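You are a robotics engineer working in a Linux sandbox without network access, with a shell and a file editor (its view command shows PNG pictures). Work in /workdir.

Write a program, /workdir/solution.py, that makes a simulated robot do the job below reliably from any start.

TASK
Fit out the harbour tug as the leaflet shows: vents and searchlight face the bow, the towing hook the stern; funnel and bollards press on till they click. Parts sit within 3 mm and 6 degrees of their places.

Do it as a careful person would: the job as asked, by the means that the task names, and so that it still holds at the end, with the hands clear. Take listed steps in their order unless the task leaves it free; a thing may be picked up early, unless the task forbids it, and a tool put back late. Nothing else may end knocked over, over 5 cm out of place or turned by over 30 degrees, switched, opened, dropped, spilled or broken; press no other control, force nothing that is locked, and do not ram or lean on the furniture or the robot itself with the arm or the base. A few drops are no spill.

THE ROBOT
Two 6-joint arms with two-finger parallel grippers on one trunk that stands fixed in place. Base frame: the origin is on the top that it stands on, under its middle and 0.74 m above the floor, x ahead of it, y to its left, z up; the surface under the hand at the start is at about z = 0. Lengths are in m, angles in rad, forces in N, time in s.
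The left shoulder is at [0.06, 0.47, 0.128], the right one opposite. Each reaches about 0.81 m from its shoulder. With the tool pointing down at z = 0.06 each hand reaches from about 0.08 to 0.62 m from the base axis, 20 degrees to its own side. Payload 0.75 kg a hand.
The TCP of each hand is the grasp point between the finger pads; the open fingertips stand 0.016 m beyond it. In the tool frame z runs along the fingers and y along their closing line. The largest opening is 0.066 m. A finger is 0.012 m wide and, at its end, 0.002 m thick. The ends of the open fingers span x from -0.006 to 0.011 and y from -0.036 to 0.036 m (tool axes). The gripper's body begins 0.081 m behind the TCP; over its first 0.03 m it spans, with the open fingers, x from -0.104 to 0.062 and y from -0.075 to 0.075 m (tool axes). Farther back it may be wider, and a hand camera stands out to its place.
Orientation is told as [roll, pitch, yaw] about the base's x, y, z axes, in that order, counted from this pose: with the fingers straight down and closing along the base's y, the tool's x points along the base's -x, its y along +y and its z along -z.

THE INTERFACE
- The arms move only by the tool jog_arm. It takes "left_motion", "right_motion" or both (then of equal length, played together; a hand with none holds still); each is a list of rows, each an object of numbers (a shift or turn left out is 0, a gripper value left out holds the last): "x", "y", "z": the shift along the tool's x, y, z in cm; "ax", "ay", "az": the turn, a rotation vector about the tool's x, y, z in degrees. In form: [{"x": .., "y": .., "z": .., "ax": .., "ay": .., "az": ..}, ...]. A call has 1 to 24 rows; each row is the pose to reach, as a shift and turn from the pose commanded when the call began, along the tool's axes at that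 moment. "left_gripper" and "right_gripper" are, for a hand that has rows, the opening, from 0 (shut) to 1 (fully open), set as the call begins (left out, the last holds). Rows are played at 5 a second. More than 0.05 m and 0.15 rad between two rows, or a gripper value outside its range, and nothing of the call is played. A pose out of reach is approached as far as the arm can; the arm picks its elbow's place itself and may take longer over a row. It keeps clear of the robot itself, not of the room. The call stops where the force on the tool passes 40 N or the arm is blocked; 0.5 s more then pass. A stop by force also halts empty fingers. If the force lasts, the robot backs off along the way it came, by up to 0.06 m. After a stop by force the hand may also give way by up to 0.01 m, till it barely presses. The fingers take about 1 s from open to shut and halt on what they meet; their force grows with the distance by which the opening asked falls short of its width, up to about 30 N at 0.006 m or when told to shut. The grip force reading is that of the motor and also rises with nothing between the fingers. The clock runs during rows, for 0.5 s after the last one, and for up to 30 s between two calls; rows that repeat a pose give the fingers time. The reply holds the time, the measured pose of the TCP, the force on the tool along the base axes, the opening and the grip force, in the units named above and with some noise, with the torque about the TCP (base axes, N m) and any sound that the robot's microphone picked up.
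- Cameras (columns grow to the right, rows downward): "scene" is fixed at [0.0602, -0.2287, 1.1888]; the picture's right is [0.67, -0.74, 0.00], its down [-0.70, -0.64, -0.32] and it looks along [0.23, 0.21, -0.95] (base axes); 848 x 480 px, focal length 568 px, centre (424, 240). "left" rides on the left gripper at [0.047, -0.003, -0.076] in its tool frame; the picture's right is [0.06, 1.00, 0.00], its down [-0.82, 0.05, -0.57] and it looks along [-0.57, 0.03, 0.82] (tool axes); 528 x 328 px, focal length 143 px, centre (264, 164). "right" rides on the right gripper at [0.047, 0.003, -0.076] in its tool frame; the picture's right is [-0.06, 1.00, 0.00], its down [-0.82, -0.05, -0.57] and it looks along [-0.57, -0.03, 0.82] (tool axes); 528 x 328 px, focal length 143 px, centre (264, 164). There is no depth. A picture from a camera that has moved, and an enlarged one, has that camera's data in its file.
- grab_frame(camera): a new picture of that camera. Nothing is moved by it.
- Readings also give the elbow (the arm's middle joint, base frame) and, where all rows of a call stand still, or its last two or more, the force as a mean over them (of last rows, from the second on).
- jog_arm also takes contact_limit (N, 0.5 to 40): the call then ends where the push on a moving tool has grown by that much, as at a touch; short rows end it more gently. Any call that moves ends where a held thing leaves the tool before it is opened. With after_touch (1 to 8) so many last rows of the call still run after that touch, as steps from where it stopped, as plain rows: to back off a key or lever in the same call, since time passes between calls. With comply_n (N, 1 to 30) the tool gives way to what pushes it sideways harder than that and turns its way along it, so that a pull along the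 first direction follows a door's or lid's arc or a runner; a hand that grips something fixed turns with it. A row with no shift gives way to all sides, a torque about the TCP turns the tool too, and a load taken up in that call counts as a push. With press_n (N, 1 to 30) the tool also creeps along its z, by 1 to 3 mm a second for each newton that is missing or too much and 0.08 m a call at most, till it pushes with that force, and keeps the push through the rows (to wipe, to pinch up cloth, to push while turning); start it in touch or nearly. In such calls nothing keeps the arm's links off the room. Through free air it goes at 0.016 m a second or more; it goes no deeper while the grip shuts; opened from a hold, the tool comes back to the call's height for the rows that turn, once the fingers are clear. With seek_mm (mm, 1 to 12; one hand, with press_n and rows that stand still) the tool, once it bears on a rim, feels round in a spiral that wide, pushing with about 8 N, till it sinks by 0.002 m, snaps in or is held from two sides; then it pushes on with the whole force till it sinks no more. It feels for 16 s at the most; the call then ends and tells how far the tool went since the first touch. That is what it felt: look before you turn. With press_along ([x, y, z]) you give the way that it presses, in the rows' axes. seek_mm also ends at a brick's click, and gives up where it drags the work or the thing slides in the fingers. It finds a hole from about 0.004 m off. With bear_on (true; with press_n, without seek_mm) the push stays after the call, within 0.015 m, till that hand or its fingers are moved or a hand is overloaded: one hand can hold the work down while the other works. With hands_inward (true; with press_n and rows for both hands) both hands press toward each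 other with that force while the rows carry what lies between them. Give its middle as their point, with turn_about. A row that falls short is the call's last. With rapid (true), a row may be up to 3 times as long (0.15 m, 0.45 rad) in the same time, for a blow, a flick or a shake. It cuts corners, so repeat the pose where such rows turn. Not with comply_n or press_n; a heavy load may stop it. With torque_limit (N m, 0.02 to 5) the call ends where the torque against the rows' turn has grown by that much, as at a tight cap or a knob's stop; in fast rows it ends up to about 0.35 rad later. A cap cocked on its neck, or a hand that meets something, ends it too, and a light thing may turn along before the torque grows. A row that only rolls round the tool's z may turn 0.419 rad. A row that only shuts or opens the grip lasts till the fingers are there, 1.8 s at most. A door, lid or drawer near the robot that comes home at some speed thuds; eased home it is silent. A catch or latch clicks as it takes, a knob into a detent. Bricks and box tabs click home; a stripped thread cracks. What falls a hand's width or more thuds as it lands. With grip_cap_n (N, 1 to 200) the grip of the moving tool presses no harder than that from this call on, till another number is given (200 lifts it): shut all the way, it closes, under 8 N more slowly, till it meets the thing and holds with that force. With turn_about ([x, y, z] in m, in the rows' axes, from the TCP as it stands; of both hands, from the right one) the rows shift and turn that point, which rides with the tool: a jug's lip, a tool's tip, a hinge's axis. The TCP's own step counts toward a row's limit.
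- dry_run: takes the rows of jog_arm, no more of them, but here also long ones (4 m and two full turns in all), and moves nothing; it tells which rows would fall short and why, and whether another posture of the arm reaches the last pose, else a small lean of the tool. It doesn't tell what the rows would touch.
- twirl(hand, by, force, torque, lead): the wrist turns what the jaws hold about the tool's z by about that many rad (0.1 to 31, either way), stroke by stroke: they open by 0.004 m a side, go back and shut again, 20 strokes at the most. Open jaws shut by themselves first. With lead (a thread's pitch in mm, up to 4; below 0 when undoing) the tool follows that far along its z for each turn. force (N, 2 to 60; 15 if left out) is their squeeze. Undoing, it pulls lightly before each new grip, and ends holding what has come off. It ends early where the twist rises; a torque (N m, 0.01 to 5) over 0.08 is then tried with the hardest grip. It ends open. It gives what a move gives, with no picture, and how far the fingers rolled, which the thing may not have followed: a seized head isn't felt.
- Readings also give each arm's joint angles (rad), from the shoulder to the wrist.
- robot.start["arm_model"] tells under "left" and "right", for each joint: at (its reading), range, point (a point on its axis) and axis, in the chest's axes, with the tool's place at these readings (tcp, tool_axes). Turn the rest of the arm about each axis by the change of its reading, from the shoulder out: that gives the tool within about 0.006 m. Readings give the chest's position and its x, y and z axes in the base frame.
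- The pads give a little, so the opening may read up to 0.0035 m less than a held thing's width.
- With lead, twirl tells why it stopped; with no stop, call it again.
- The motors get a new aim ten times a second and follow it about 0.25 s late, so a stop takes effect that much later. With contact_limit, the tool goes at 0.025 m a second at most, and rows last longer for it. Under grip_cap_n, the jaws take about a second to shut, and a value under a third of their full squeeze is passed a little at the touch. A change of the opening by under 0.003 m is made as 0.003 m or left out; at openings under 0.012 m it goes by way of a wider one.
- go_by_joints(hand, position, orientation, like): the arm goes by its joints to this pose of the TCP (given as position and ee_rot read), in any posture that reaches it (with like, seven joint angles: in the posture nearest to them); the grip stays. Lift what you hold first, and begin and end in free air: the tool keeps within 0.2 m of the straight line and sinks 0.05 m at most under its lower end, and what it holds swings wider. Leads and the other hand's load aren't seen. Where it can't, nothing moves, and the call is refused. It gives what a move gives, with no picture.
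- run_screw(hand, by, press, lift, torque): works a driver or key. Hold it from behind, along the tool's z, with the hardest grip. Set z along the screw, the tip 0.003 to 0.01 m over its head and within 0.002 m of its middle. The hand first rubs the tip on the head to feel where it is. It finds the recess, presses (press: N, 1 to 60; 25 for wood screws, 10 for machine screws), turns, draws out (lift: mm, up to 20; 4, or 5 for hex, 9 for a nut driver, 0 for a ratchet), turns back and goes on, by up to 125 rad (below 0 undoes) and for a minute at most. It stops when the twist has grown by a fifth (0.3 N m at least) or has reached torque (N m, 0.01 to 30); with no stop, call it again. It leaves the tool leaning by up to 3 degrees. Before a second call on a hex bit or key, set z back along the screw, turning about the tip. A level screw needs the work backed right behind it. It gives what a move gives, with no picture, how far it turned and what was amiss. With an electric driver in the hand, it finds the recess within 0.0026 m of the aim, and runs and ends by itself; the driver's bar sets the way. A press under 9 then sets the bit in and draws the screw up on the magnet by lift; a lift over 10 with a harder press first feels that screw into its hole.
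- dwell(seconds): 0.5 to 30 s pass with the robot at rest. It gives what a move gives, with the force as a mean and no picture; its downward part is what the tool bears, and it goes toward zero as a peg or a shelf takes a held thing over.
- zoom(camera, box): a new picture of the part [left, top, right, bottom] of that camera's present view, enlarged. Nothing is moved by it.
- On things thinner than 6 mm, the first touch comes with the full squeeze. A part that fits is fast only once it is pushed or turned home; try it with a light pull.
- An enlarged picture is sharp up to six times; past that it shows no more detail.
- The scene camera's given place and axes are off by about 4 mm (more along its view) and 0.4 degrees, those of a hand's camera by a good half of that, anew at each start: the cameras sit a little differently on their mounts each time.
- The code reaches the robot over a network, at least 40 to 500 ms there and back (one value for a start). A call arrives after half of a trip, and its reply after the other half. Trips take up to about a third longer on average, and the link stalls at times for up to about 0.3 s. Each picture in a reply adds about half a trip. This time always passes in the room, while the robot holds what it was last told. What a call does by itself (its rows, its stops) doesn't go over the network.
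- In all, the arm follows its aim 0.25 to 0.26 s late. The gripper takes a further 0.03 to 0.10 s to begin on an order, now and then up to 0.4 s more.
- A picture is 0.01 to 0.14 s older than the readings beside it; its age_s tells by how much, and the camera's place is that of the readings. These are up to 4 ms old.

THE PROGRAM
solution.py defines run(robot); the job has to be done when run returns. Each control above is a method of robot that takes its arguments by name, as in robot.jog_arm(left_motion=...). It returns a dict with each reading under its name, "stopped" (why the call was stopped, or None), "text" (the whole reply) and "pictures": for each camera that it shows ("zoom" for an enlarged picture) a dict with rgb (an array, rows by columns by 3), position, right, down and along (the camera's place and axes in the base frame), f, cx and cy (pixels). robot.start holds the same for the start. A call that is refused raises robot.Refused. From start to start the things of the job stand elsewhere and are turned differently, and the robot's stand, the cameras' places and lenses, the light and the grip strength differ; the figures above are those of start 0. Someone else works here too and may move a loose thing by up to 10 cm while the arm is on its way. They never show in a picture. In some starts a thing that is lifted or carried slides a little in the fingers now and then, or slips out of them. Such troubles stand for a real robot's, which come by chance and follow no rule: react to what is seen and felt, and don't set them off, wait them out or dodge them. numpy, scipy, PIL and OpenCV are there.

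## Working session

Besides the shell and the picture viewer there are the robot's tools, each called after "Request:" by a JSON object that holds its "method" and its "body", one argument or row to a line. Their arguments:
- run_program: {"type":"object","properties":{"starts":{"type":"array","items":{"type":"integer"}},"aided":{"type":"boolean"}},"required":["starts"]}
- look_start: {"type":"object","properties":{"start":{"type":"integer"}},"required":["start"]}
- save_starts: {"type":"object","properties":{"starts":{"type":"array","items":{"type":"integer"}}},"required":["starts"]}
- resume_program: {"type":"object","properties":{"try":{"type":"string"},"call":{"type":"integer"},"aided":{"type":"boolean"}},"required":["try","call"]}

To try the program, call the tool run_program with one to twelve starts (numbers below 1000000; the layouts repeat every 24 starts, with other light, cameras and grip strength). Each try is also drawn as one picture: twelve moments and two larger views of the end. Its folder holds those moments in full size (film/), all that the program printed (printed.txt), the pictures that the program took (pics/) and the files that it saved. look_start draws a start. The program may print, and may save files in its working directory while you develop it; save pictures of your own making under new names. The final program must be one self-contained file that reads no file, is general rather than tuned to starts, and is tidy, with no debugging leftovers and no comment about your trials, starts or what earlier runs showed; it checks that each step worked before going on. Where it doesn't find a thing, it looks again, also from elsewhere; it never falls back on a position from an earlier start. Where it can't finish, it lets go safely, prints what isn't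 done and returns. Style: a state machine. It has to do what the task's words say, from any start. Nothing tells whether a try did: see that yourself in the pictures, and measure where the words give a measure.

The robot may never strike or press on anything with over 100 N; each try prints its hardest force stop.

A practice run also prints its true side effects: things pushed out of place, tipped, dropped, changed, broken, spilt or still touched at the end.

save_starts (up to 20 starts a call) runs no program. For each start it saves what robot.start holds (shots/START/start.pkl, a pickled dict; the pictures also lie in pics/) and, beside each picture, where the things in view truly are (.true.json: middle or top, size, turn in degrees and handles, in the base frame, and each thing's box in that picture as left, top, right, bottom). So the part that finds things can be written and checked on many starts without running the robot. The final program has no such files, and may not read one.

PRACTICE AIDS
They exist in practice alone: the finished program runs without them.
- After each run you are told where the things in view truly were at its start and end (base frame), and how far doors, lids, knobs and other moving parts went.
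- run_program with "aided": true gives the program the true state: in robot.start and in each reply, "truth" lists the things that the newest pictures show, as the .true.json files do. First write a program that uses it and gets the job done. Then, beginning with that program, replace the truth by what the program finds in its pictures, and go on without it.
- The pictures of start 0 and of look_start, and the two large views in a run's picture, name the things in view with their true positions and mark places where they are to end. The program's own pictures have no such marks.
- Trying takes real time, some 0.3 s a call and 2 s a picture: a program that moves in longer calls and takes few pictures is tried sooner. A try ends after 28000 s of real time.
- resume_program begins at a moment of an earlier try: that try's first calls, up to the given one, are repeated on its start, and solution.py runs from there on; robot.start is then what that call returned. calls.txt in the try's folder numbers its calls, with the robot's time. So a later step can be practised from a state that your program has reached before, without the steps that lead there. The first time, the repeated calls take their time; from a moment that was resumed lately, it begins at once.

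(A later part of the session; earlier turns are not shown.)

```bash
cd /workdir && wc -l src/*.py && cat dev/mk.sh
```

```text
   109 src/a_geom.py
   192 src/b_shape.py
   213 src/c_view.py
   218 src/d_things.py
   140 src/d_with_kit.py
   244 src/e_arm.py
   127 src/f_rig.py
   306 src/g_site.py
    77 src/h_moves.py
   366 src/i_find.py
   454 src/j_plan.py
   240 src/k_hand.py
   429 src/l_job.py
  3115 total
#!/bin/bash
# usage: mk.sh script.py  -> solution.py = src + script
cd /workdir; cat src/[a-y]_*.py "$@" > solution.py
```

```bash
cd /workdir && cat src/l_job.py
```

```text
# ---------------------------------------------------------------- the job


class Job:
    """The state machine: each state does one step, checks it, and gives the next state."""

    MOST_TRIES, MOST_PRESSES, MOST_SEARCHES, MOST_TROUBLES = 16, 6, 4, 40
    BUILT_OVER = (2, 3, 7, 8)

    def __init__(self, robot):
        self.rig = Rig(robot, self.hear)
        self.site = Site(self.rig)
        self.arms = list(self.rig.arms.values())
        self.slot = self.move = self.thing = self.arm = self.seat = self.hunch = None
        self.most_fitted = self.tries = self.misses = self.searches = self.troubles = self.repeats = self.pecks = 0
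        self.upset = self.quitting = False
        self.stations, self.fits, self.last_seen = [], [], None

    def hear(self, snapped):
        """Notes that the clicking part nearest to a hand has snapped home, or has popped off again."""
        def distance(slot):
            return min(gap(arm.pose(), self.site.place_of(slot))[0] for arm in self.arms)
        if self.site.hull_start is not None:
            slot = min((slot for slot in self.site.slots if slot.kind.clicks), key=distance)
            slot.clicked, slot.reviewed = snapped, False

    def wake(self):
        for arm in self.arms:
            arm.take_up()
        for arm in self.arms:
            park(self.site, arm)
        return self.find_hull

    def find_hull(self):
        """Looks for the hull from above, or else with the hands' cameras."""
        site = self.site
        if site.find_hull(self.rig.shoot("scene")):
            return self.measure
        for arm in self.arms:
            travel(site, arm, arm.chain.solve(tool_at([0.33, arm.chain.base[1, 3] / 4, 0.3], 0))[0])
            if site.find_hull(self.rig.shoot(arm.side)):
                return self.measure
        return self.give_up

    def measure(self):
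        """Finds the leaflet's stand, and how the arms' readings are off."""
        site = self.site
        for arm in self.arms:
            park(site, arm)
        shot = self.rig.shoot("scene")
        site.find_leaflet(shot)
        site.learn_from_hull(self.rig.shoot("scene", apply(site.hull(), HULL.box), 0.03))
        for arm in self.arms:
            calibrate(site, arm)
            park(site, arm)
        site.find_leaflet(shot)
        self.last_seen = site.hull()[:3, 3]
        return self.survey

    def survey(self):
        """Looks over the whole table from above."""
        site = self.site
        for arm in self.arms:
            park(site, arm)
        site.unseen = table_points(site)
        scan(site, "scene", self.upset)
        return self.inspect

    def inspect(self):
        """Takes a hand's camera to one part that is unsure, or to one place that has been hidden."""
        site = self.site
        unsure = [thing for thing in site.loose() if thing.wants_a_look()]
        if unsure:
            thing = min(unsure, key=lambda thing: min(np.linalg.norm(thing.middle() - arm.pose()[:3, 3]) for arm in self.arms))
            arm = look_at(site, thing.skin(), 0.19 + 0.05 * bool(site.missing()), [thing], thing.eyes)
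            thing.eyes.append(self.rig.eye(arm.side if arm else "scene")[:3, 3])
        elif site.missing() and len(site.unseen):
            near = np.linalg.norm(site.unseen[:, None] - site.unseen, axis=2) < 0.07
            best = np.argmax(near.sum(1) / (0.3 + np.linalg.norm(site.unseen - self.last_seen, axis=1)) ** 4)
            arm = look_at(site, site.unseen[near[best]], 0.25)
            site.unseen = site.unseen[np.linalg.norm(site.unseen - site.unseen[best], axis=1) > 0.03]
        else:
            return self.search_deck if site.missing() and self.stations else self.choose
        if arm:
            scan(site, arm.side, self.upset)
        return self.inspect

    def look_about(self):
        """Looks for a part near the hand, when it isn't where it was thought to be."""
        site, thing = self.site, self.thing
        if thing in site.things:
            site.things.remove(thing)
        self.last_seen = thing.middle()
        deck_first = self.last_seen[2] > 0.07 and self.misses % 3 < 2
        self.stations = deck_stations(site, self.last_seen, 0.16) if deck_first else []
        if deck_first:
            take_stock_aboard(site, self.rig.shoot(self.arm.side, thing.corners(), 0.04))
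        scan(site, self.arm.side, self.upset)
        return self.search_deck

    def search_deck(self):
        """Looks for missing parts on one stretch of the deck."""
        site = self.site
        if not site.missing():
            return self.inspect
        if not self.stations:
            return self.survey
        points = self.stations.pop(0)
        arm = look_at(site, points, 0.2, [slot.thing for slot in site.fitted()], slant=0.25 * self.searches)
        if arm:
            site.learn_from_hull(self.rig.zoom(arm.side, *CLEAR_OF_FINGERS))
            take_stock_aboard(site, self.rig.shoot(arm.side, points, 0.02))
        return self.search_deck

    def choose(self):
        """Turns to the next slot, once the parts that it would cover have had a second look."""
        site, self.thing, self.move = self.site, None, None
        slot = next((slot for slot in site.slots if not slot.thing), None)
        due = [done for done in site.fitted() if not done.reviewed
               and (not slot or done.step < slot.step and (done.step in self.BUILT_OVER or done.wants_click()))]
        if self.quitting or not slot and not due:
            return self.finish
        self.slot = due[0] if due else slot
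        if due:
            return self.review
        if any(thing.wants_a_look() for thing in site.loose()):
            return self.inspect
        if site.missing() and self.searches < (self.MOST_SEARCHES if slot.kind in site.missing() else 1):
            self.searches, self.upset = self.searches + 1, True
            self.stations = deck_stations(site, self.last_seen, 1.0) if slot.kind in site.missing() else []
            return self.survey
        self.tries = 1 if len(site.fitted()) > self.most_fitted else self.tries + 1
        self.most_fitted = max(self.most_fitted, len(site.fitted()))
        return self.plan_move if site.loose(slot.kind) and self.tries <= self.MOST_TRIES else self.give_up

    def plan_move(self):
        """Plans the next move: one that keeps a later part within reach, or else one for the slot."""
        site, kind, move = self.site, self.slot.kind, None
        for thing in site.loose() if self.slot.step > 2 else ():
            if not move and not thing.vetted and thing.kind is not kind:
                move = forestall(site, thing)
                thing.vetted = not move or self.tries > 5
        if not move:
            self.misses += 1
            move, cost, self.slot = plan(site, kind)
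            for thing in site.loose(kind) if cost > 3 * EASY_COST else ():
                other = make_room(site, thing) or (None if move else fetch(site, thing))
                if other:
                    move = other
                    break
            if not move or self.misses % 4 == 0:
                things = [move.thing] if move else site.loose(kind)
                move = next(filter(None, (shove_aside(site, thing) for thing in things if not thing.aboard())), move)
        if not move:
            for thing in site.loose(kind):
                thing.sure, thing.eyes = thing.aboard(), []
            return self.inspect
        self.move, self.thing, self.arm, self.repeats, self.hunch = move, move.thing, move.arm, 0, None
        return self.shove if isinstance(move, Shove) else self.approach

    def shove(self):
        """Slides a part that the fingers can't get round to a freer place."""
        site, thing, arm, take = self.site, self.thing, self.arm, self.move.take
        go_above(site, take, take.empty, take.opening)
        before = thing.middle()
        if look_again(site, self.rig.shoot(arm.side, thing.corners(), 0.03), thing):
            if np.linalg.norm(thing.middle() - before) > 5 * MM:
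                return self.choose
            self.upset = True
            for shift in [0.01 * unit(take.empty), 0 * UP] + take.loaded:
                go(arm, shifted(take.tool, shift), 0.008)
        return self.look_about

    def approach(self):
        """Takes the hand near the part, and has a last look at how that lies."""
        site, thing, move, planned = self.site, self.thing, self.move, self.move.take
        go_above(site, planned, planned.empty, planned.opening)
        held, room = inverse(thing.pose) @ planned.tool, Room(site.solids([thing]))
        tight = room.for_hand(planned.tool[None], planned.opening)[0]
        if not look_again(site, self.rig.shoot(self.arm.side, thing.corners(), 0.03), thing):
            return self.look_about
        tool, room = thing.pose @ held, Room(site.solids([thing]))
        take = Stance(room, thing.kind, thing.pose).best_access(self.arm, tool[None], [planned.grip], move.width)
        self.repeats += 1
        if not take or take.cost > planned.cost + EASY_COST or self.repeats > 3:
            shift, turn = gap(tool, planned.tool)
            if shift > 4 * MM or turn > 5 * DEG or room.for_hand(planned.tool[None], planned.opening)[0] < tight - 3 * MM:
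                return self.choose
            planned.tool = shifted(planned.tool, apply(tool, PAD[:3, 3]) - apply(planned.tool, PAD[:3, 3]))
            return self.pick
        shift, turn = gap(shifted(take.tool, take.empty), shifted(planned.tool, planned.empty))
        move.take = take
        return self.approach if shift > 0.012 or turn > 0.15 else self.pick

    def pick(self):
        thing, arm, take = self.thing, self.arm, self.move.take
        go(arm, shifted(take.tool, take.empty))
        if thing.aboard():
            self.site.doubt_fitted()
        if not grasp(take, thing, self.move.width):
            self.upset = True
            arm.shunned.append(take.tool)
            arm.set_fingers(take.opening)
            go(arm, shifted(take.tool, take.empty))
            return self.look_about
        thing.holder, arm.load, self.repeats = arm, thing, 0
        for shift in take.loaded:
            go(arm, shifted(take.tool, shift))
        return self.carry

    def carry(self):
        """Takes the part to just over its target, or over the open table if it sits badly in the fingers."""
        move, arm = self.move, self.arm
        self.repeats += 1
        leave = self.repeats < 5 and move.target.access_with(arm, self.thing.grip, move.width)
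        if not leave or leave.cost > move.worst_leave:
            move.target, leave = place_for_load(self.site, arm, move.width) or way_back(self.site, move)
            move.worst_leave = leave.cost + 2 * EASY_COST
        move.leave = leave
        go_above(self.site, leave, leave.loaded[-1])
        return self.align

    def align(self):
        """Looks at how the part sits in the fingers, and at where it is to go."""
        site, move, arm, thing = self.site, self.move, self.arm, self.thing
        if is_empty(arm, move.width):
            raise Trouble("the part is gone from the fingers")
        study_grip(site, arm)
        shift, turn = gap(move.leave.grip, thing.grip)
        if (shift > 4 * MM or turn > 6 * DEG) and self.repeats < 6:
            return self.carry
        self.seat = move.leave.tool @ move.leave.grip
        if move.target.seated:
            self.seat = study_ground(site, arm, self.slot) @ inverse(move.target.pose) @ self.seat
            self.hunch, self.pecks = (self.hunch, self.pecks) if self.hunch else (Hunch(), 0)
            if not self.slot.bearer or self.slot.bearer.reviewed:
                return self.insert
            self.repeats = 5
            return self.carry
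        take_stock(site, self.rig.shoot(arm.side, apply(self.seat, thing.model.box), 0.04))
        room, leave = Room(site.solids()), move.leave
        if min(room.for_load(self.seat[None], thing.model), room.for_hand(leave.tool[None], leave.opening)) < LEAST_ROOM:
            self.repeats = max(self.repeats, 5)
            return self.carry if self.repeats < 8 else self.set_down
        return self.set_down

    def set_down(self):
        thing, arm = self.thing, self.arm
        tool = self.seat @ inverse(thing.grip)
        go(arm, shifted(tool, 0.008 * UP))
        bear_down(arm, shifted(tool, -MM * UP), 1.0, 0.006)
        thing.pose, thing.cov = self.seat, level_doubt(self.seat, 3, 0.5, 0.4, 4)
        thing.moves, thing.vetted, thing.holder = thing.moves + 1, True, None
        self.let_go(0.0)
        return self.choose

    def insert(self):
        """Makes one try at the seat; after a miss the grip is looked at anew."""
        site, thing, arm, slot = self.site, self.thing, self.arm, self.slot
        self.pecks += 1
        if try_seat(site, arm, slot, self.seat, self.hunch, 5.0 if thing.kind.clicks else 5.0 + min(2 * self.tries, 8)):
            if slot.bearer and not thing.kind.clicks:
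                self.seat = site.home_of(slot)
                take_up_play(arm, self.seat)
            site.fit_into(slot, thing)
            self.fits = []
            self.let_go(1.5)
            return self.verify
        study_grip(site, arm)
        shift, turn = gap(self.move.leave.grip, thing.grip)
        if self.pecks % 6 and shift < 4 * MM and turn < 6 * DEG:
            return self.insert
        go(arm, shifted(arm.pose(), 0.02 * UP))
        arm.take_up()
        if self.pecks >= 12 + 2 * min(self.tries, 4):
            arm.shunned.append(self.move.leave.tool)
            self.repeats = 5
        return self.carry

    def let_go(self, force):
        """Centres the part, opens the fingers while it bears on its seat with a force, and draws the hand away."""
        arm, leave = self.arm, self.move.leave
        nudge = np.clip(1.5 * (self.seat - arm.pose() @ self.thing.grip)[:3, 3], -MM, MM) * [1, 1, 0]
        arm.load, self.misses = None, 0
        arm.slide(shifted(arm.pose(), nudge), push=-force * UP)
        here = arm.pose()
        arm.set_fingers(leave.opening)
        if gap(here, arm.pose())[0] > 1.5 * MM:
            ease_to(arm, here, (1.0, 1.0, 1.0), 2)
        go(arm, shifted(here, leave.empty))

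    def review(self):
        """Goes for a second look at a fitted part, from a side that shows its height."""
        site, thing = self.site, self.slot.thing
        self.thing, self.slot.reviewed, thing.eyes, self.fits = thing, True, [], []
        if not seen_aslant(site, self.arm, thing):
            self.arm = look_at(site, thing.skin(), 0.18, [thing], slant=0.7) or self.arm
        return self.verify

    def verify(self):
        """Looks whether the part sits in its place, and again from elsewhere if it doesn't seem to."""
        site, thing, slot = self.site, self.thing, self.slot
        if self.fits:
            self.arm = look_at(site, thing.skin(), 0.17, [thing], thing.eyes, 0.6) or self.arm
        self.seat = study_ground(site, self.arm, slot)
        shot = self.rig.shoot(self.arm.side, apply(self.seat, thing.model.box), 0.014)
        self.fits.append(study_seated(site, shot, thing, self.seat))
        thing.eyes.append(shot.pose()[:3, 3])
        if sum(1 if fit.seated else -int(borne_out(fit)) for fit in self.fits) < 1:
            if len(self.fits) == 1 and self.move and not borne_out(self.fits[0]):
                return self.feel
            return self.verify if len(self.fits) < 3 + any(fit.seated for fit in self.fits) else self.mend
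        play = np.clip((inverse(self.seat) @ self.fits[-1].pose)[:3, 3], -MM, MM) * [0.6, 0.6, 0]
        thing.pose, self.searches = site.place_of(slot) @ frame(play), 0
        return self.press if slot.wants_click() and slot.presses < self.MOST_PRESSES else self.choose

    def feel(self):
        """Shuts the fingers that have just let go of a part, in case it has stayed on one of them."""
        thing, arm = self.thing, self.arm
        arm.set_fingers(0.0)
        if is_empty(arm, self.move.width):
            arm.set_fingers(self.move.leave.opening)
            return self.verify
        self.slot.clear()
        thing.slot, thing.holder, arm.load, self.repeats = None, arm, thing, 0
        return self.carry

    def mend(self):
        """Decides what is to be done about a part that isn't in its place."""
        thing, slot, fit = self.thing, self.slot, max(self.fits, key=lambda fit: fit.support)
        if borne_out(fit) and on_its_stud(thing.kind, self.seat, fit.pose) and slot.presses < 2 and thing.votes.argmax() == 0:
            return self.press
        slot.clear()
        self.site.doubt_fitted()
        thing.slot, self.upset = None, True
        if not borne_out(fit):
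            return self.look_about
        thing.pose = fit.pose
        thing.face_as_seen()
        thing.cov = level_doubt(thing.pose, 1, 1, 2, 2)
        return self.choose

    def press(self):
        """Presses a part home with the shut fingertips."""
        site, thing, slot = self.site, self.thing, self.slot
        slot.presses, thing.eyes, self.fits, self.move = slot.presses + 1, [], [], None
        access = way_to_press(site, thing)
        if access:
            self.arm = arm = access.arm
            go_above(site, access, access.empty, 0.0)
            top = apply(study_ground(site, arm, slot), thing.kind.crown)
            tool = shifted(access.tool, top - apply(thing.pose, thing.kind.crown))
            touch_top(arm, slot, tool)
            press_home(arm, slot, 28 + slot.presses if thing.kind.clicks else 20)
            go(arm, shifted(tool, 0.01 * UP))
            go(arm, shifted(tool, access.empty))
            arm.set_fingers(FULL_OPENING / 2)
            if slot.wants_click():
                arm.shunned.append(access.tool)
        return self.verify

    def recover(self):
        """Gets the arms going again after a step went wrong."""
        site, arm, thing = self.site, self.arm, self.thing
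        self.troubles += 1
        self.quitting |= self.troubles > self.MOST_TROUBLES
        if self.troubles > self.MOST_TROUBLES + 6:
            return self.report
        if arm and arm.load:
            self.rig.call("dwell", seconds=1.0)
            if is_empty(arm, self.move.width):
                thing.pose, thing.holder, arm.load = arm.pose() @ thing.grip, None, None
                return self.find_dropped
        for one in self.arms:
            if one.adrift:
                back_off(site, one)
        if arm and arm.load:
            arm.shunned.append(self.move.leave.tool)
            self.repeats = max(self.repeats, 5 * self.quitting)
            return self.carry
        if self.quitting:
            return self.finish
        if self.last_seen is None:
            return self.find_hull if site.hull_start is None else self.measure
        if thing and thing.slot:
            return self.verify
        if self.move:
            self.move.arm.shunned.append(self.move.take.tool)
        return self.inspect

    def find_dropped(self):
        """Frees the hand from which a part has slipped; over its seat, the part may have fallen into place."""
        thing, arm, slot = self.thing, self.arm, self.slot
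        self.upset = True
        self.site.things.remove(thing)
        for one in self.arms:
            back_off(self.site, one)
        arm.set_fingers(FULL_OPENING)
        if not self.move.target.seated or np.linalg.norm((thing.pose - self.move.target.pose)[:2, 3]) > 0.01:
            return self.look_about
        self.site.things.append(thing)
        self.site.fit_into(slot, thing)
        self.fits, self.move = [], None
        return self.verify

    def give_up(self):
        self.quitting = True
        return self.finish

    def finish(self):
        for arm in self.arms:
            park(self.site, arm)
        return self.report

    def report(self):
        undone = [slot.kind.name + (" (no click was heard)" if slot.thing else "")
                  for slot in self.site.slots if not slot.thing or slot.wants_click()]
        print("Not fitted: " + ", ".join(undone) if undone else "The tug is fitted out.")


def run(robot):
    job = Job(robot)
    state = job.wake
    while state:
        try:
            state = state()
        except (Trouble, ValueError, IndexError, cv2.error):
            state = job.recover
```

```bash
cd /workdir && cat src/k_hand.py src/d_with_kit.py
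```

```text
# ---------------------------------------------------------------- handling a part

GENTLE_GRIP, MOST_TURN = 7, 4.2 * DEG


def in_tool(grip, shift, turn):
    """The covariance of a held part's pose from deviations (mm, degrees) along and about the axes at the pads."""
    carry = adjoint(inverse(grip) @ PAD)
    return carry @ spread(shift, turn) @ carry.T


def go(arm, target, pace=0.02, **options):
    stopped = arm.slide(target, pace, **options)
    if stopped:
        raise Trouble(stopped)


def ease_to(arm, target, within, tries):
    """Takes the tool straight to a pose, and corrects what it misses by along the base's axes."""
    for _ in range(tries):
        go(arm, target, 0.012)
        if (np.abs(arm.pose()[:3, 3] - target[:3, 3]) < np.array(within) * MM).all():
            break


def go_above(site, access, shift, opening=None):
    travel(site, access.arm, access.arm.chain.solve(shifted(access.tool, shift))[0], opening)


def back_off(site, arm):
    """Takes a hand that was stopped into free air by the roomiest way."""
    here, room, choices = arm.pose(), Room(site.solids()), []
    arm.adrift = False
    for way in (UP, unit(UP - here[:3, 2]), -here[:3, 2]):
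        if arm.straight(here, shifted(here, 0.05 * way)) is not None:
            tools = frames(here[:3, 3] + np.outer([0.01, 0.02, 0.035, 0.05], way), here[:3, :3])
            choices.append((room.for_hand(tools, arm.opening()).sum(), way))
    if choices and here[2, 3] < 0.28:
        arm.slide(shifted(here, 0.05 * max(choices, key=lambda choice: choice[0])[1]))
    arm.take_up()
    if arm.aim_guessed:
        park(site, arm)


def holds(arm, width):
    return abs(arm.opening() - width + 0.5 * MM) < max(4 * MM, 0.12 * width) and arm.opening() > 2.5 * MM


def is_empty(arm, width):
    return arm.opening() < max(min(width - 6 * MM, 0.5 * width), 2.5 * MM)


def grasp(access, thing, width):
    """Closes the fingers on a part; tells whether they hold it."""
    arm = access.arm
    if abs(arm.opening() - access.opening) > 1.5 * MM:
        arm.set_fingers(access.opening)
    go(arm, shifted(access.tool, 0.012 * unit(access.empty)))
    go(arm, access.tool, 0.012)
    short = arm.pose()[:3, 3] - access.tool[:3, 3]
    if short @ unit(access.empty) > 7 * MM:
        return False
    if (np.abs(short) > [1.5 * MM, 1.5 * MM, 1.2 * MM]).any():
        ease_to(arm, access.tool, (1.5, 1.5, 1.2), 2)
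    for _ in range(2):
        if apply(arm.pose(), hand_at(access.opening))[:, 2].min() < 5 * MM and arm.pushes_down() > 8:
            go(arm, shifted(arm.pose(), 1.5 * MM * UP))
    missed = to_twist(inverse(access.tool @ PAD) @ arm.pose() @ PAD) * [1, 0, 1, 0, 1, 0]
    arm.set_fingers(0.0, GENTLE_GRIP)
    arm.set_fingers(0.0)
    thing.grip = PAD @ inverse(from_twist(missed)) @ inverse(PAD) @ access.grip
    return holds(arm, width)


def study_grip(site, arm):
    """Finds in a picture how the part sits in the fingers; gives the fit, or None if it can't be made out."""
    thing = arm.load
    shot = site.rig.shoot(arm.side, apply(arm.pose() @ thing.grip, thing.model.box), 0.012)
    search, T, best = Search(site, shot, [thing]), shot.tool() @ thing.grip, None
    for margin, *doubt in ((0.0, (0.7, 0.4, 0.7), (1, 1.5, 1)), (0.04, (3, 0.6, 3), (2, 9, 2)), (0.1, (5, 1, 5), (6, 20, 6))):
        if not best or best.support < 0.55 or margin < 0.1:
            fit = search.judge(thing.kind, locate(thing.model, search.view, T, in_tool(thing.grip, *doubt), 3.0, 3000))
            fit.traced -= 50 * gap(T, fit.pose)[1]
            best = fit if not best or fit.support > best.support + margin and fit.traced > best.traced else best
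    if best.support < 0.42:
        return None
    thing.grip = inverse(shot.tool()) @ best.pose
    return best


def study_ground(site, arm, slot):
    """Where pictures show a slot to be, by the hull and by the part that bears the slot."""
    hull = site.learn_from_hull(site.rig.zoom(arm.side, np.array([264, 110]), 0.67))
    seen = np.eye(4) if hull is None else hull @ inverse(site.hull())
    if slot.bearer:
        bearer = slot.bearer.thing
        search, T = Search(site, site.rig.shoot(arm.side, bearer.corners(), 0.008), [bearer]), seen @ bearer.pose
        doubt = level_doubt(T, 1.3, 0.4, 0.3, 1) + search.shot.wobble(T)
        fit = search.judge(bearer.kind, locate(bearer.model, search.view, T, doubt, 3.0, 1500))
        if fit.support > 0.55 and fit.shown > 0.25 and gap(T, fit.pose)[0] < (1 + 6 * fit.shown) * MM:
            return fit.pose @ slot.place
        if fit.support < 0.4 < fit.shown:
            site.doubt_fitted()
    return seen @ site.place_of(slot)


def bear_down(arm, target, force, pace=0.01, rest=0):
    """Lowers the tool toward a pose and pushes down with a force; tells how far above the pose it stays."""
    path = arm.straight(arm.pose(), target)
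    if path is None:
        raise Trouble("the way leaves the arm's reach")
    stopped = arm.follow(np.r_[path, path[-1:]], pace, push=-force * UP, rest=rest)
    if stopped:
        raise Trouble(stopped)
    return arm.pose()[2, 3] - target[2, 3]


def touch_top(arm, slot, tool):
    """Sets the shut fingertips on a part, again if they land so far off its middle that they would cock it."""
    for _ in range(3):
        ease_to(arm, shifted(tool, (slot.kind.entry + 3 * MM) * UP), (0.8, 0.8, 1.5), 3)
        bear_down(arm, tool, 4.0)
        if slot.clicked or np.linalg.norm((arm.pose() - tool)[:2, 3]) < 1.5 * MM:
            break


def press_home(arm, slot, most):
    """Pushes straight down, harder each time, till a click is heard or the force reads as high as it may."""
    here, force = arm.pose(), 9
    while force < 34 and not slot.clicked and arm.pushes_down() < most:
        bear_down(arm, frame([*here[:2, 3], arm.pose()[2, 3] - 0.5 * MM], here[:3, :3]), force, 0.012, 2)
        force += 4 if arm.pushes_down() < 27 else 2


def rise_over(seat, pose, model):
    """How far the highest corner of a part's underside stands above its seat."""
    return apply(inverse(seat) @ pose, model.box[::2])[:, 2].max()


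class Hunch:
    """Where, beside the place that the pictures gave, a seat may truly lie."""

    STEP, CATCH = 0.25 * MM, 1.1 * MM

    def __init__(self):
        self.offsets = np.stack(np.meshgrid(*[np.arange(-20, 21) * self.STEP] * 2, [0.0], indexing="ij"), -1)[:, :, 0]
        squares = (self.offsets ** 2).sum(-1)
        self.odds = np.exp(-0.5 * squares / (0.8 * MM) ** 2) + 0.04 * np.exp(-0.5 * squares / (2 * MM) ** 2)

    def best(self):
        return self.offsets.reshape(-1, 3)[cv2.GaussianBlur(self.odds, (0, 0), 0.7 * self.CATCH / self.STEP).argmax()]

    def rule_out(self, offset):
        self.odds *= 1 - 0.85 / (1 + (np.linalg.norm((self.offsets - offset)[..., :2], axis=-1) / self.CATCH) ** 6)


def try_seat(site, arm, slot, seat, hunch, force):
    """Lowers the held part once where its seat most likely is; tells whether it went all the way down."""
    thing, entry = arm.load, arm.load.kind.entry
    tool = shifted(seat, hunch.best()) @ inverse(thing.grip)
    ease_to(arm, shifted(tool, (entry + 3.5 * MM) * UP), (0.6, 0.6, 1.5), 3)
    left = bear_down(arm, shifted(tool, max(0.3 * entry, entry - 6 * MM) * UP), 2.5)
    offset, sank = (arm.pose() @ thing.grip - seat)[:3, 3], left < min(0.7 * entry, 6 * MM) - 2.6 * MM
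    if sank:
        here = arm.pose()
        bear_down(arm, frame([*here[:2, 3], tool[2, 3]], here[:3, :3]), force)
        study_grip(site, arm)
        if slot.clicked or rise_over(seat, arm.pose() @ thing.grip, thing.model) < min(0.45 * entry, 3.5 * MM):
            return True
    hunch.rule_out(offset)
    here = arm.pose()
    go(arm, shifted(here, (entry + 4 * MM - apply(inverse(seat) @ here @ thing.grip, thing.model.box)[:, 2].min()) * UP))
    return False


def take_up_play(arm, home):
    """Eases a seated part toward its place on the hull, so that the play of stacked joints doesn't add up."""
    off = (home - arm.pose() @ arm.load.grip)[:3, 3] * [1, 1, 0]
    if np.linalg.norm(off) > 1.2 * MM:
        tool = shifted(arm.pose(), np.clip(off, -2 * MM, 2 * MM))
        ease_to(arm, shifted(tool, 1.5 * MM * UP), (0.6, 0.6, 1.2), 3)
        bear_down(arm, tool, 3.0)


def misplacement(kind, seat, pose):
    """The shift and the angle by which a part is off its seat, allowing for its equal turns."""
    low = np.minimum(kind.model.centre, [np.inf, np.inf, 0.02])
    shift = apply(pose, low) - apply(seat, low)
    if kind.turns == ROUND:
        return shift, np.arccos(min(seat[:3, 2] @ pose[:3, 2], 1))
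    return shift, min(gap(seat @ equal, pose)[1] for equal in kind.equals)


def mishaps(kind):
    """The ways in which a part may have missed its seat: raised, on a rim, or turned on its stud; and the doubt about each."""
    yield frame(0.4 * kind.entry * UP), (1.5, 0.4 * kind.entry / MM, 4.0, 4.0)
    if kind.entry < 6 * MM:
        for way in spin(2, np.arange(4) * np.pi / 2)[:, :, 0]:
            length = np.abs(way) @ kind.model.size
            edge, tilt = frame(-length / 2 * way), from_twist(np.r_[0, 0, 0, 4 * MM / length * np.cross(way, UP)])
            yield shifted(edge @ tilt @ inverse(edge), 1.5 * MM * way), (1.2, 0.6, 1.5, 2.0)
    elif kind.turns < ROUND and kind.model.size[0] < 0.03:
        for turn in (6 * DEG, -6 * DEG):
            yield frame(axes=rot_z(turn)), (0.5, 0.3, 0.5, 2.0)


def study_seated(site, shot, thing, seat):
    """Fits a part at its seat and about it; gives the best fit, which tells whether the part is in its place."""
    search, kind, fits = Search(site, shot, [thing]), thing.kind, []
    for mishap, doubt in [(np.eye(4), (0.5, 0.3, 0.5, 2.0)), *mishaps(kind)]:
        T = seat @ mishap
        fits.append(search.judge(kind, locate(kind.model, search.view, T, level_doubt(T, *doubt) + shot.wobble(T), 3.0, 2500)))
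    needed = fits[0].support + (0.12 if fits[0].support > 0.6 else 0.04)
    best = max((fit for fit in fits if fit.support > needed and fit.traced > fits[0].traced),
               key=lambda fit: fit.support, default=fits[0])
    search.vote(thing, seat, level_doubt(seat, 1, 0.5, 1, 2))
    shift, turn = misplacement(kind, seat, best.pose)
    sight = unit(apply(seat, kind.model.centre) - shot.pose()[:3, 3])
    across, along = np.linalg.norm(np.cross(shift, sight)), abs(shift @ sight)
    near = across < np.clip(0.3 * kind.entry, 1.7 * MM, 2.4 * MM) and along < 3.5 * MM and turn < MOST_TURN
    best.seated = best.support > 0.5 and near and thing.votes.argmax() == 0
    return best


def on_its_stud(kind, seat, pose):
    """Whether a part has entered its seat the right way round, so that a push can take it home."""
    shift, turn = misplacement(kind, seat, pose)
    tilt = np.arccos(min(seat[:3, 2] @ pose[:3, 2], 1))
    return (np.linalg.norm(shift[:2]) < 3 * MM and shift[2] < kind.entry - MM and tilt < 12 * DEG
            and turn < np.hypot(tilt, 0.8 * MOST_TURN))


def seen_aslant(site, arm, thing):
    """Whether a hand's camera has a clear, slanting view of a part from where it is."""
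    camera = Camera({**site.rig.wide[arm.side], "rgb": np.empty(site.rig.shapes[arm.side][::-1])}, site.rig.eye(arm.side),
                    site.solids([thing]) + [(solid, arm.pose()) for solid in finger_solids(arm.opening())])
    sight = thing.middle() - camera.pose[:3, 3]
    return (np.linalg.norm(sight) < 0.25 and unit(sight)[2] > -0.85 and unit(sight) @ camera.pose[:3, 2] > 0.75
            and camera.sees(thing.skin()).mean() > 0.7)

# ---------------------------------------------------------------- the parts' kinds and places

# Each colour as the logarithms of red and of blue over green and of its brightness, all against the table's grey.
COLOURS = {"black": (0.03, -0.02, -1.15), "blue": (-0.4, 0.47, -0.36), "brass": (0.3, -0.7, -0.55),
           "brown": (0.45, -0.3, -0.7), "cream": (0.02, -0.11, 0.36), "fir": (-0.39, -0.31, -0.88),
           "green": (-0.5, -0.56, -0.58), "lead": (0.0, 0.02, -0.4), "maroon": (0.6, -0.1, -1.2),
           "ochre": (0.26, -0.51, -0.12), "pale": (0.01, -0.01, 0.16), "pine": (0.19, -0.35, -0.02),
           "red": (1.05, -0.08, -0.68), "rope": (0.1, -0.21, 0.02), "rust": (0.7, -0.44, -0.7),
           "steel": (0.03, -0.03, -0.29), "white": (0.01, -0.03, 0.33), "wood": (0.32, -0.38, -0.22),
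           "yellow": (0.14, -1.05, -0.04)}
ROUND = 24
FINGERTIP, PAD_MIDDLE = 16.3, 3.4
# The cost of a pinch that is good enough to fetch a part out of a corner, but not to fit it.
MAKESHIFT = 5.0
# The cost of a grasp in which the hand's camera sees a part end on, if its top then hides its foot.
END_ON, LENS_TO_PADS = 3.0, unit([-0.44, 0.0, 0.9])


def pinch(axis, width, places, cost=0.0, depth=4.0):
    """Places where the fingers can close along an axis, reaching past each by depth."""
    return [(np.array(place, float), np.eye(3)[axis] if np.isscalar(axis) else axis, width, cost, depth) for place in places]


def faces(length, width, heights, cost=0.0, x=0.0):
    """Pinches on the four sides of a block, at their middles and towards their ends."""
    pinches = []
    for axis, across, along in ((1, width, length), (0, length, width)):
        steps = [0.0] if along < 30 else np.linspace(7 - along / 2, along / 2 - 7, 3 if along < 60 else 5)
        for step in steps if across < 60 else ():
            pinches += pinch(axis, across, [[x + step * axis, step * (1 - axis), z] for z in heights], cost + abs(step) / 20)
    return pinches


def shaft(diameter, heights, cost=0.0, depth=4.0, x=0.0):
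    """Pinches all round an upright cylinder."""
    return [one for a in np.arange(ROUND // 2) * 2 * np.pi / ROUND
            for one in pinch(rot_z(a)[:, 0], diameter, [[x, 0, z] for z in heights], cost, depth)]


class Kind:
    """One kind of part: turns counts its equal turns about z, and it sinks by entry (mm) into its seat."""

    def __init__(self, name, model, turns, pinches, entry=8.0, clicks=False, overhangs=False):
        self.name, self.model, self.turns, self.entry, self.clicks = name, model, turns, entry * MM, clicks
        self.equals = frames(np.zeros(3), spin(2, np.arange(turns) * 2 * np.pi / turns))
        self.facings = frames(np.zeros(3), spin(2, np.arange(max(4 // turns, 1)) * np.pi / 2))
        grasps, widths, costs = [], [], []
        for place, axis, width, cost, depth in pinches:
            for side in (axis, -axis):
                ahead = -UP if abs(side[2]) < 0.5 else np.eye(3)[0]
                axes = np.c_[np.cross(side, ahead), side, ahead] @ spin(1, np.arange(48) * np.pi / 24)
                grasps.append(frames((place - axes @ [PAD_MIDDLE, 0, FINGERTIP - depth]) * MM, axes))
                widths.append(np.full(48, width * MM))
                costs.append(np.full(48, cost))
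        self.grasps, self.widths, self.costs = map(np.concatenate, (grasps, widths, costs))
        self.costs += END_ON * overhangs * (np.abs(self.grasps[:, 2, :3] @ LENS_TO_PADS) > 0.92)
        self.slender = model.size[2] > 2.5 * model.size[:2].max()
        self.crown = model.points[np.linalg.norm(model.points[:, :2], axis=1) < 3.5 * MM, 2].max() * UP
        self.families = self.find_families()
        self.rests = self.find_rests()
        self.usual = [rest for rest in self.rests if abs(rest[2, 2] - (not clicks)) < 0.1][:1]

    def find_families(self):
        """Numbers the grasps so that those which differ by an equal turn have the same number."""
        keys = [(grasps[:, :3] * [1, 1, 1, 50]).reshape(-1, 12) for grasps in (self.grasps, self.equals[-1] @ self.grasps)]
        distance, after = cKDTree(keys[0]).query(keys[1])
        families = np.arange(len(self.grasps))
        after = np.where(distance < 1e-3, after, families)
        for _ in range(self.turns):
            families = np.minimum(families, families[after])
        return families

    def find_rests(self):
        """The poses in which the part can lie on a level, with its middle over the origin, the steadiest first."""
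        points = np.concatenate([s.corners + s.radius * np.sign(s.corners - s.corners.mean(0)) for s in self.model.solids])
        points = points - self.model.points.mean(0)
        ups = -ConvexHull(points).equations[:, :3]
        found = []
        for up in ups[np.unique(ups.round(3), axis=0, return_index=True)[1]]:
            R = Rotation.align_vectors([UP], [up])[0].as_matrix()
            laid = points @ R.T
            foot = cv2.convexHull(np.float32(laid[laid[:, 2] < laid[:, 2].min() + 0.05 * MM, :2] / MM))
            found.append((cv2.pointPolygonTest(foot, (0, 0), True) * MM / -laid[:, 2].min(), R))
        rests = []
        for steadiness, R in sorted(found, key=lambda entry: -entry[0]):
            if steadiness > 0.08 and all((self.equals[:, :3, :3] @ R[2] @ rest[2, :3]).max() < 0.95 for rest in rests):
                lowest = min((s.corners @ R[2]).min() - s.radius for s in self.model.solids)
                rests.append(frame([*-(R @ self.model.centre)[:2], -lowest], R))
        return rests


class Slot:
    """A part's place (mm) on the hull, or on the part in another slot, and the leaflet's step that fills it."""

    def __init__(self, step, kind, place, bearer=None):
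        self.step, self.kind, self.place, self.bearer = step, kind, frame(np.array(place) * MM), bearer
        self.clear()

    def clear(self):
        self.thing, self.clicked, self.reviewed, self.presses = None, False, False, 0

    def wants_click(self):
        return self.kind.clicks and not self.clicked


def kit_slots():
    """The leaflet's steps; every part's x is to point to the bow."""
    motor = Kind("drive motor", drive_motor(), 2, pinch(1, 21, [[x, 0, 17.4] for x in (0, -9, 9)], depth=3.5)
                 + pinch(0, 30, [[0, 0, 19]], 1.0), entry=4)
    ballast = Kind("ballast weight", ballast_weight(), 2, faces(34, 26, (12, 16)) + pinch(2, 22, [[0, 0, 11]], 1.0), entry=4)
    battery = Kind("battery pack", battery_pack(), 2, faces(35, 19, (13, 18)) + pinch(2, 25.5, [[0, 0, 13]], 1.0), entry=4)
    receiver = Kind("radio receiver", radio_receiver(), 2, faces(28, 22, (11, 15)) + pinch(2, 22, [[0, 0, 11]], 1.0), entry=4)
    casing = Kind("engine casing", engine_casing(), 1, faces(92, 58, (24, 29)) + shaft(14, [41], 4.0, 3.5, 20)
                  + pinch(2, 36, [[x, 0, 18] for x in (0, 38, -38)], 3.0), entry=14)
    house = Kind("deckhouse", deckhouse(), 1, faces(92, 58, (26, 34)) + faces(24, 28, [46], 3.0, 16)
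                 + pinch(2, 42, [[x, y, 21] for x in (-8, 38) for y in (-20, 20)], 3.0), entry=14)
    bitt = Kind("bollard", bollard(), ROUND, shaft(12, [10], depth=3.0) + pinch(2, 22, [[0, 0, 11]], 1.0, 3.0), clicks=True)
    winch = Kind("anchor winch", anchor_winch(), 2, pinch(1, 28, [[0, 0, 19.5]]) + faces(22, 32, [6.5], 0.8))
    boat = Kind("lifeboat", lifeboat(), 2, pinch(1, 25.3, [[0, 0, 20.5]], depth=7.0) + pinch(0, 36, [[0, 0, 5.5]], 2.0)
                + pinch(2, 26, [[0, 0, 13]], 3.0) + pinch(0, 56, [[0, 0, 22]], MAKESHIFT))
    post = Kind("towing post", towing_post(), 1, pinch(1, 14, [[0, 0, z] for z in (13, 20)]) + pinch(0, 14, [[0, 0, 8]], 1.0)
                + pinch(2, 28, [[0, 0, 14]], 3.0))
    vent = Kind("cowl vent", cowl_vent(), 1, faces(13, 13, [7.5]) + shaft(9.4, [19], 1.0))
    stack = Kind("funnel", funnel(), ROUND, shaft(32, [34, 46], depth=6.0), entry=10, clicks=True)
    bridge = Kind("wheelhouse", wheelhouse(), 2, faces(44, 46, (17, 25)) + faces(24, 28, [37.5], 4.0))
    roof = Kind("wheelhouse roof", wheelhouse_roof(), 2, faces(50, 54, [6]) + faces(6, 6, [16], 4.0)
                + pinch(2, 11, [[x, y, 5.5] for x, y in ((18, 0), (-18, 0), (0, 20), (0, -20))], 3.0), entry=5)
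    lamp = Kind("searchlight", searchlight(), 1, pinch(1, 15, [[0, 0, 19.5]]) + pinch(0, 15.7, [[0, 0, 19.5]], 0.3)
                + faces(13, 13, [7], 0.3), overhangs=True)
    pole = Kind("mast", mast(), 2, shaft(6.8, [56]) + shaft(6.5, [70], 0.3) + faces(18, 18, [9]), overhangs=True)
    bays = ((motor, -71.5), (ballast, -29.5), (battery, 29.5), (receiver, 71.5))
    slots = [Slot(2, kind, [x, 0, BAY_FLOOR]) for kind, x in bays]
    aft, fore = Slot(3, casing, [-50.5, 0, BAY_FLOOR]), Slot(3, house, [50.5, 0, BAY_FLOOR])
    slots += [aft, fore] + [Slot(4, bitt, [x, side * y, DECK]) for x, y in ((-157, 37), (130, 40)) for side in (1, -1)]
    slots += [Slot(5, kind, [x, 0, DECK]) for kind, x in ((winch, 163), (boat, -167), (post, -111))]
    slots += [Slot(6, vent, [-24, y, 36], aft) for y in (18, -18)] + [Slot(6, stack, [20, 0, 36], aft)]
    cabin = Slot(7, bridge, [16, 0, 42], fore)
    top = Slot(8, roof, [0, 0, 34], cabin)
    return slots + [cabin, top, Slot(9, lamp, [0, 0, 11], top), Slot(9, pole, [118, 0, DECK])]
```

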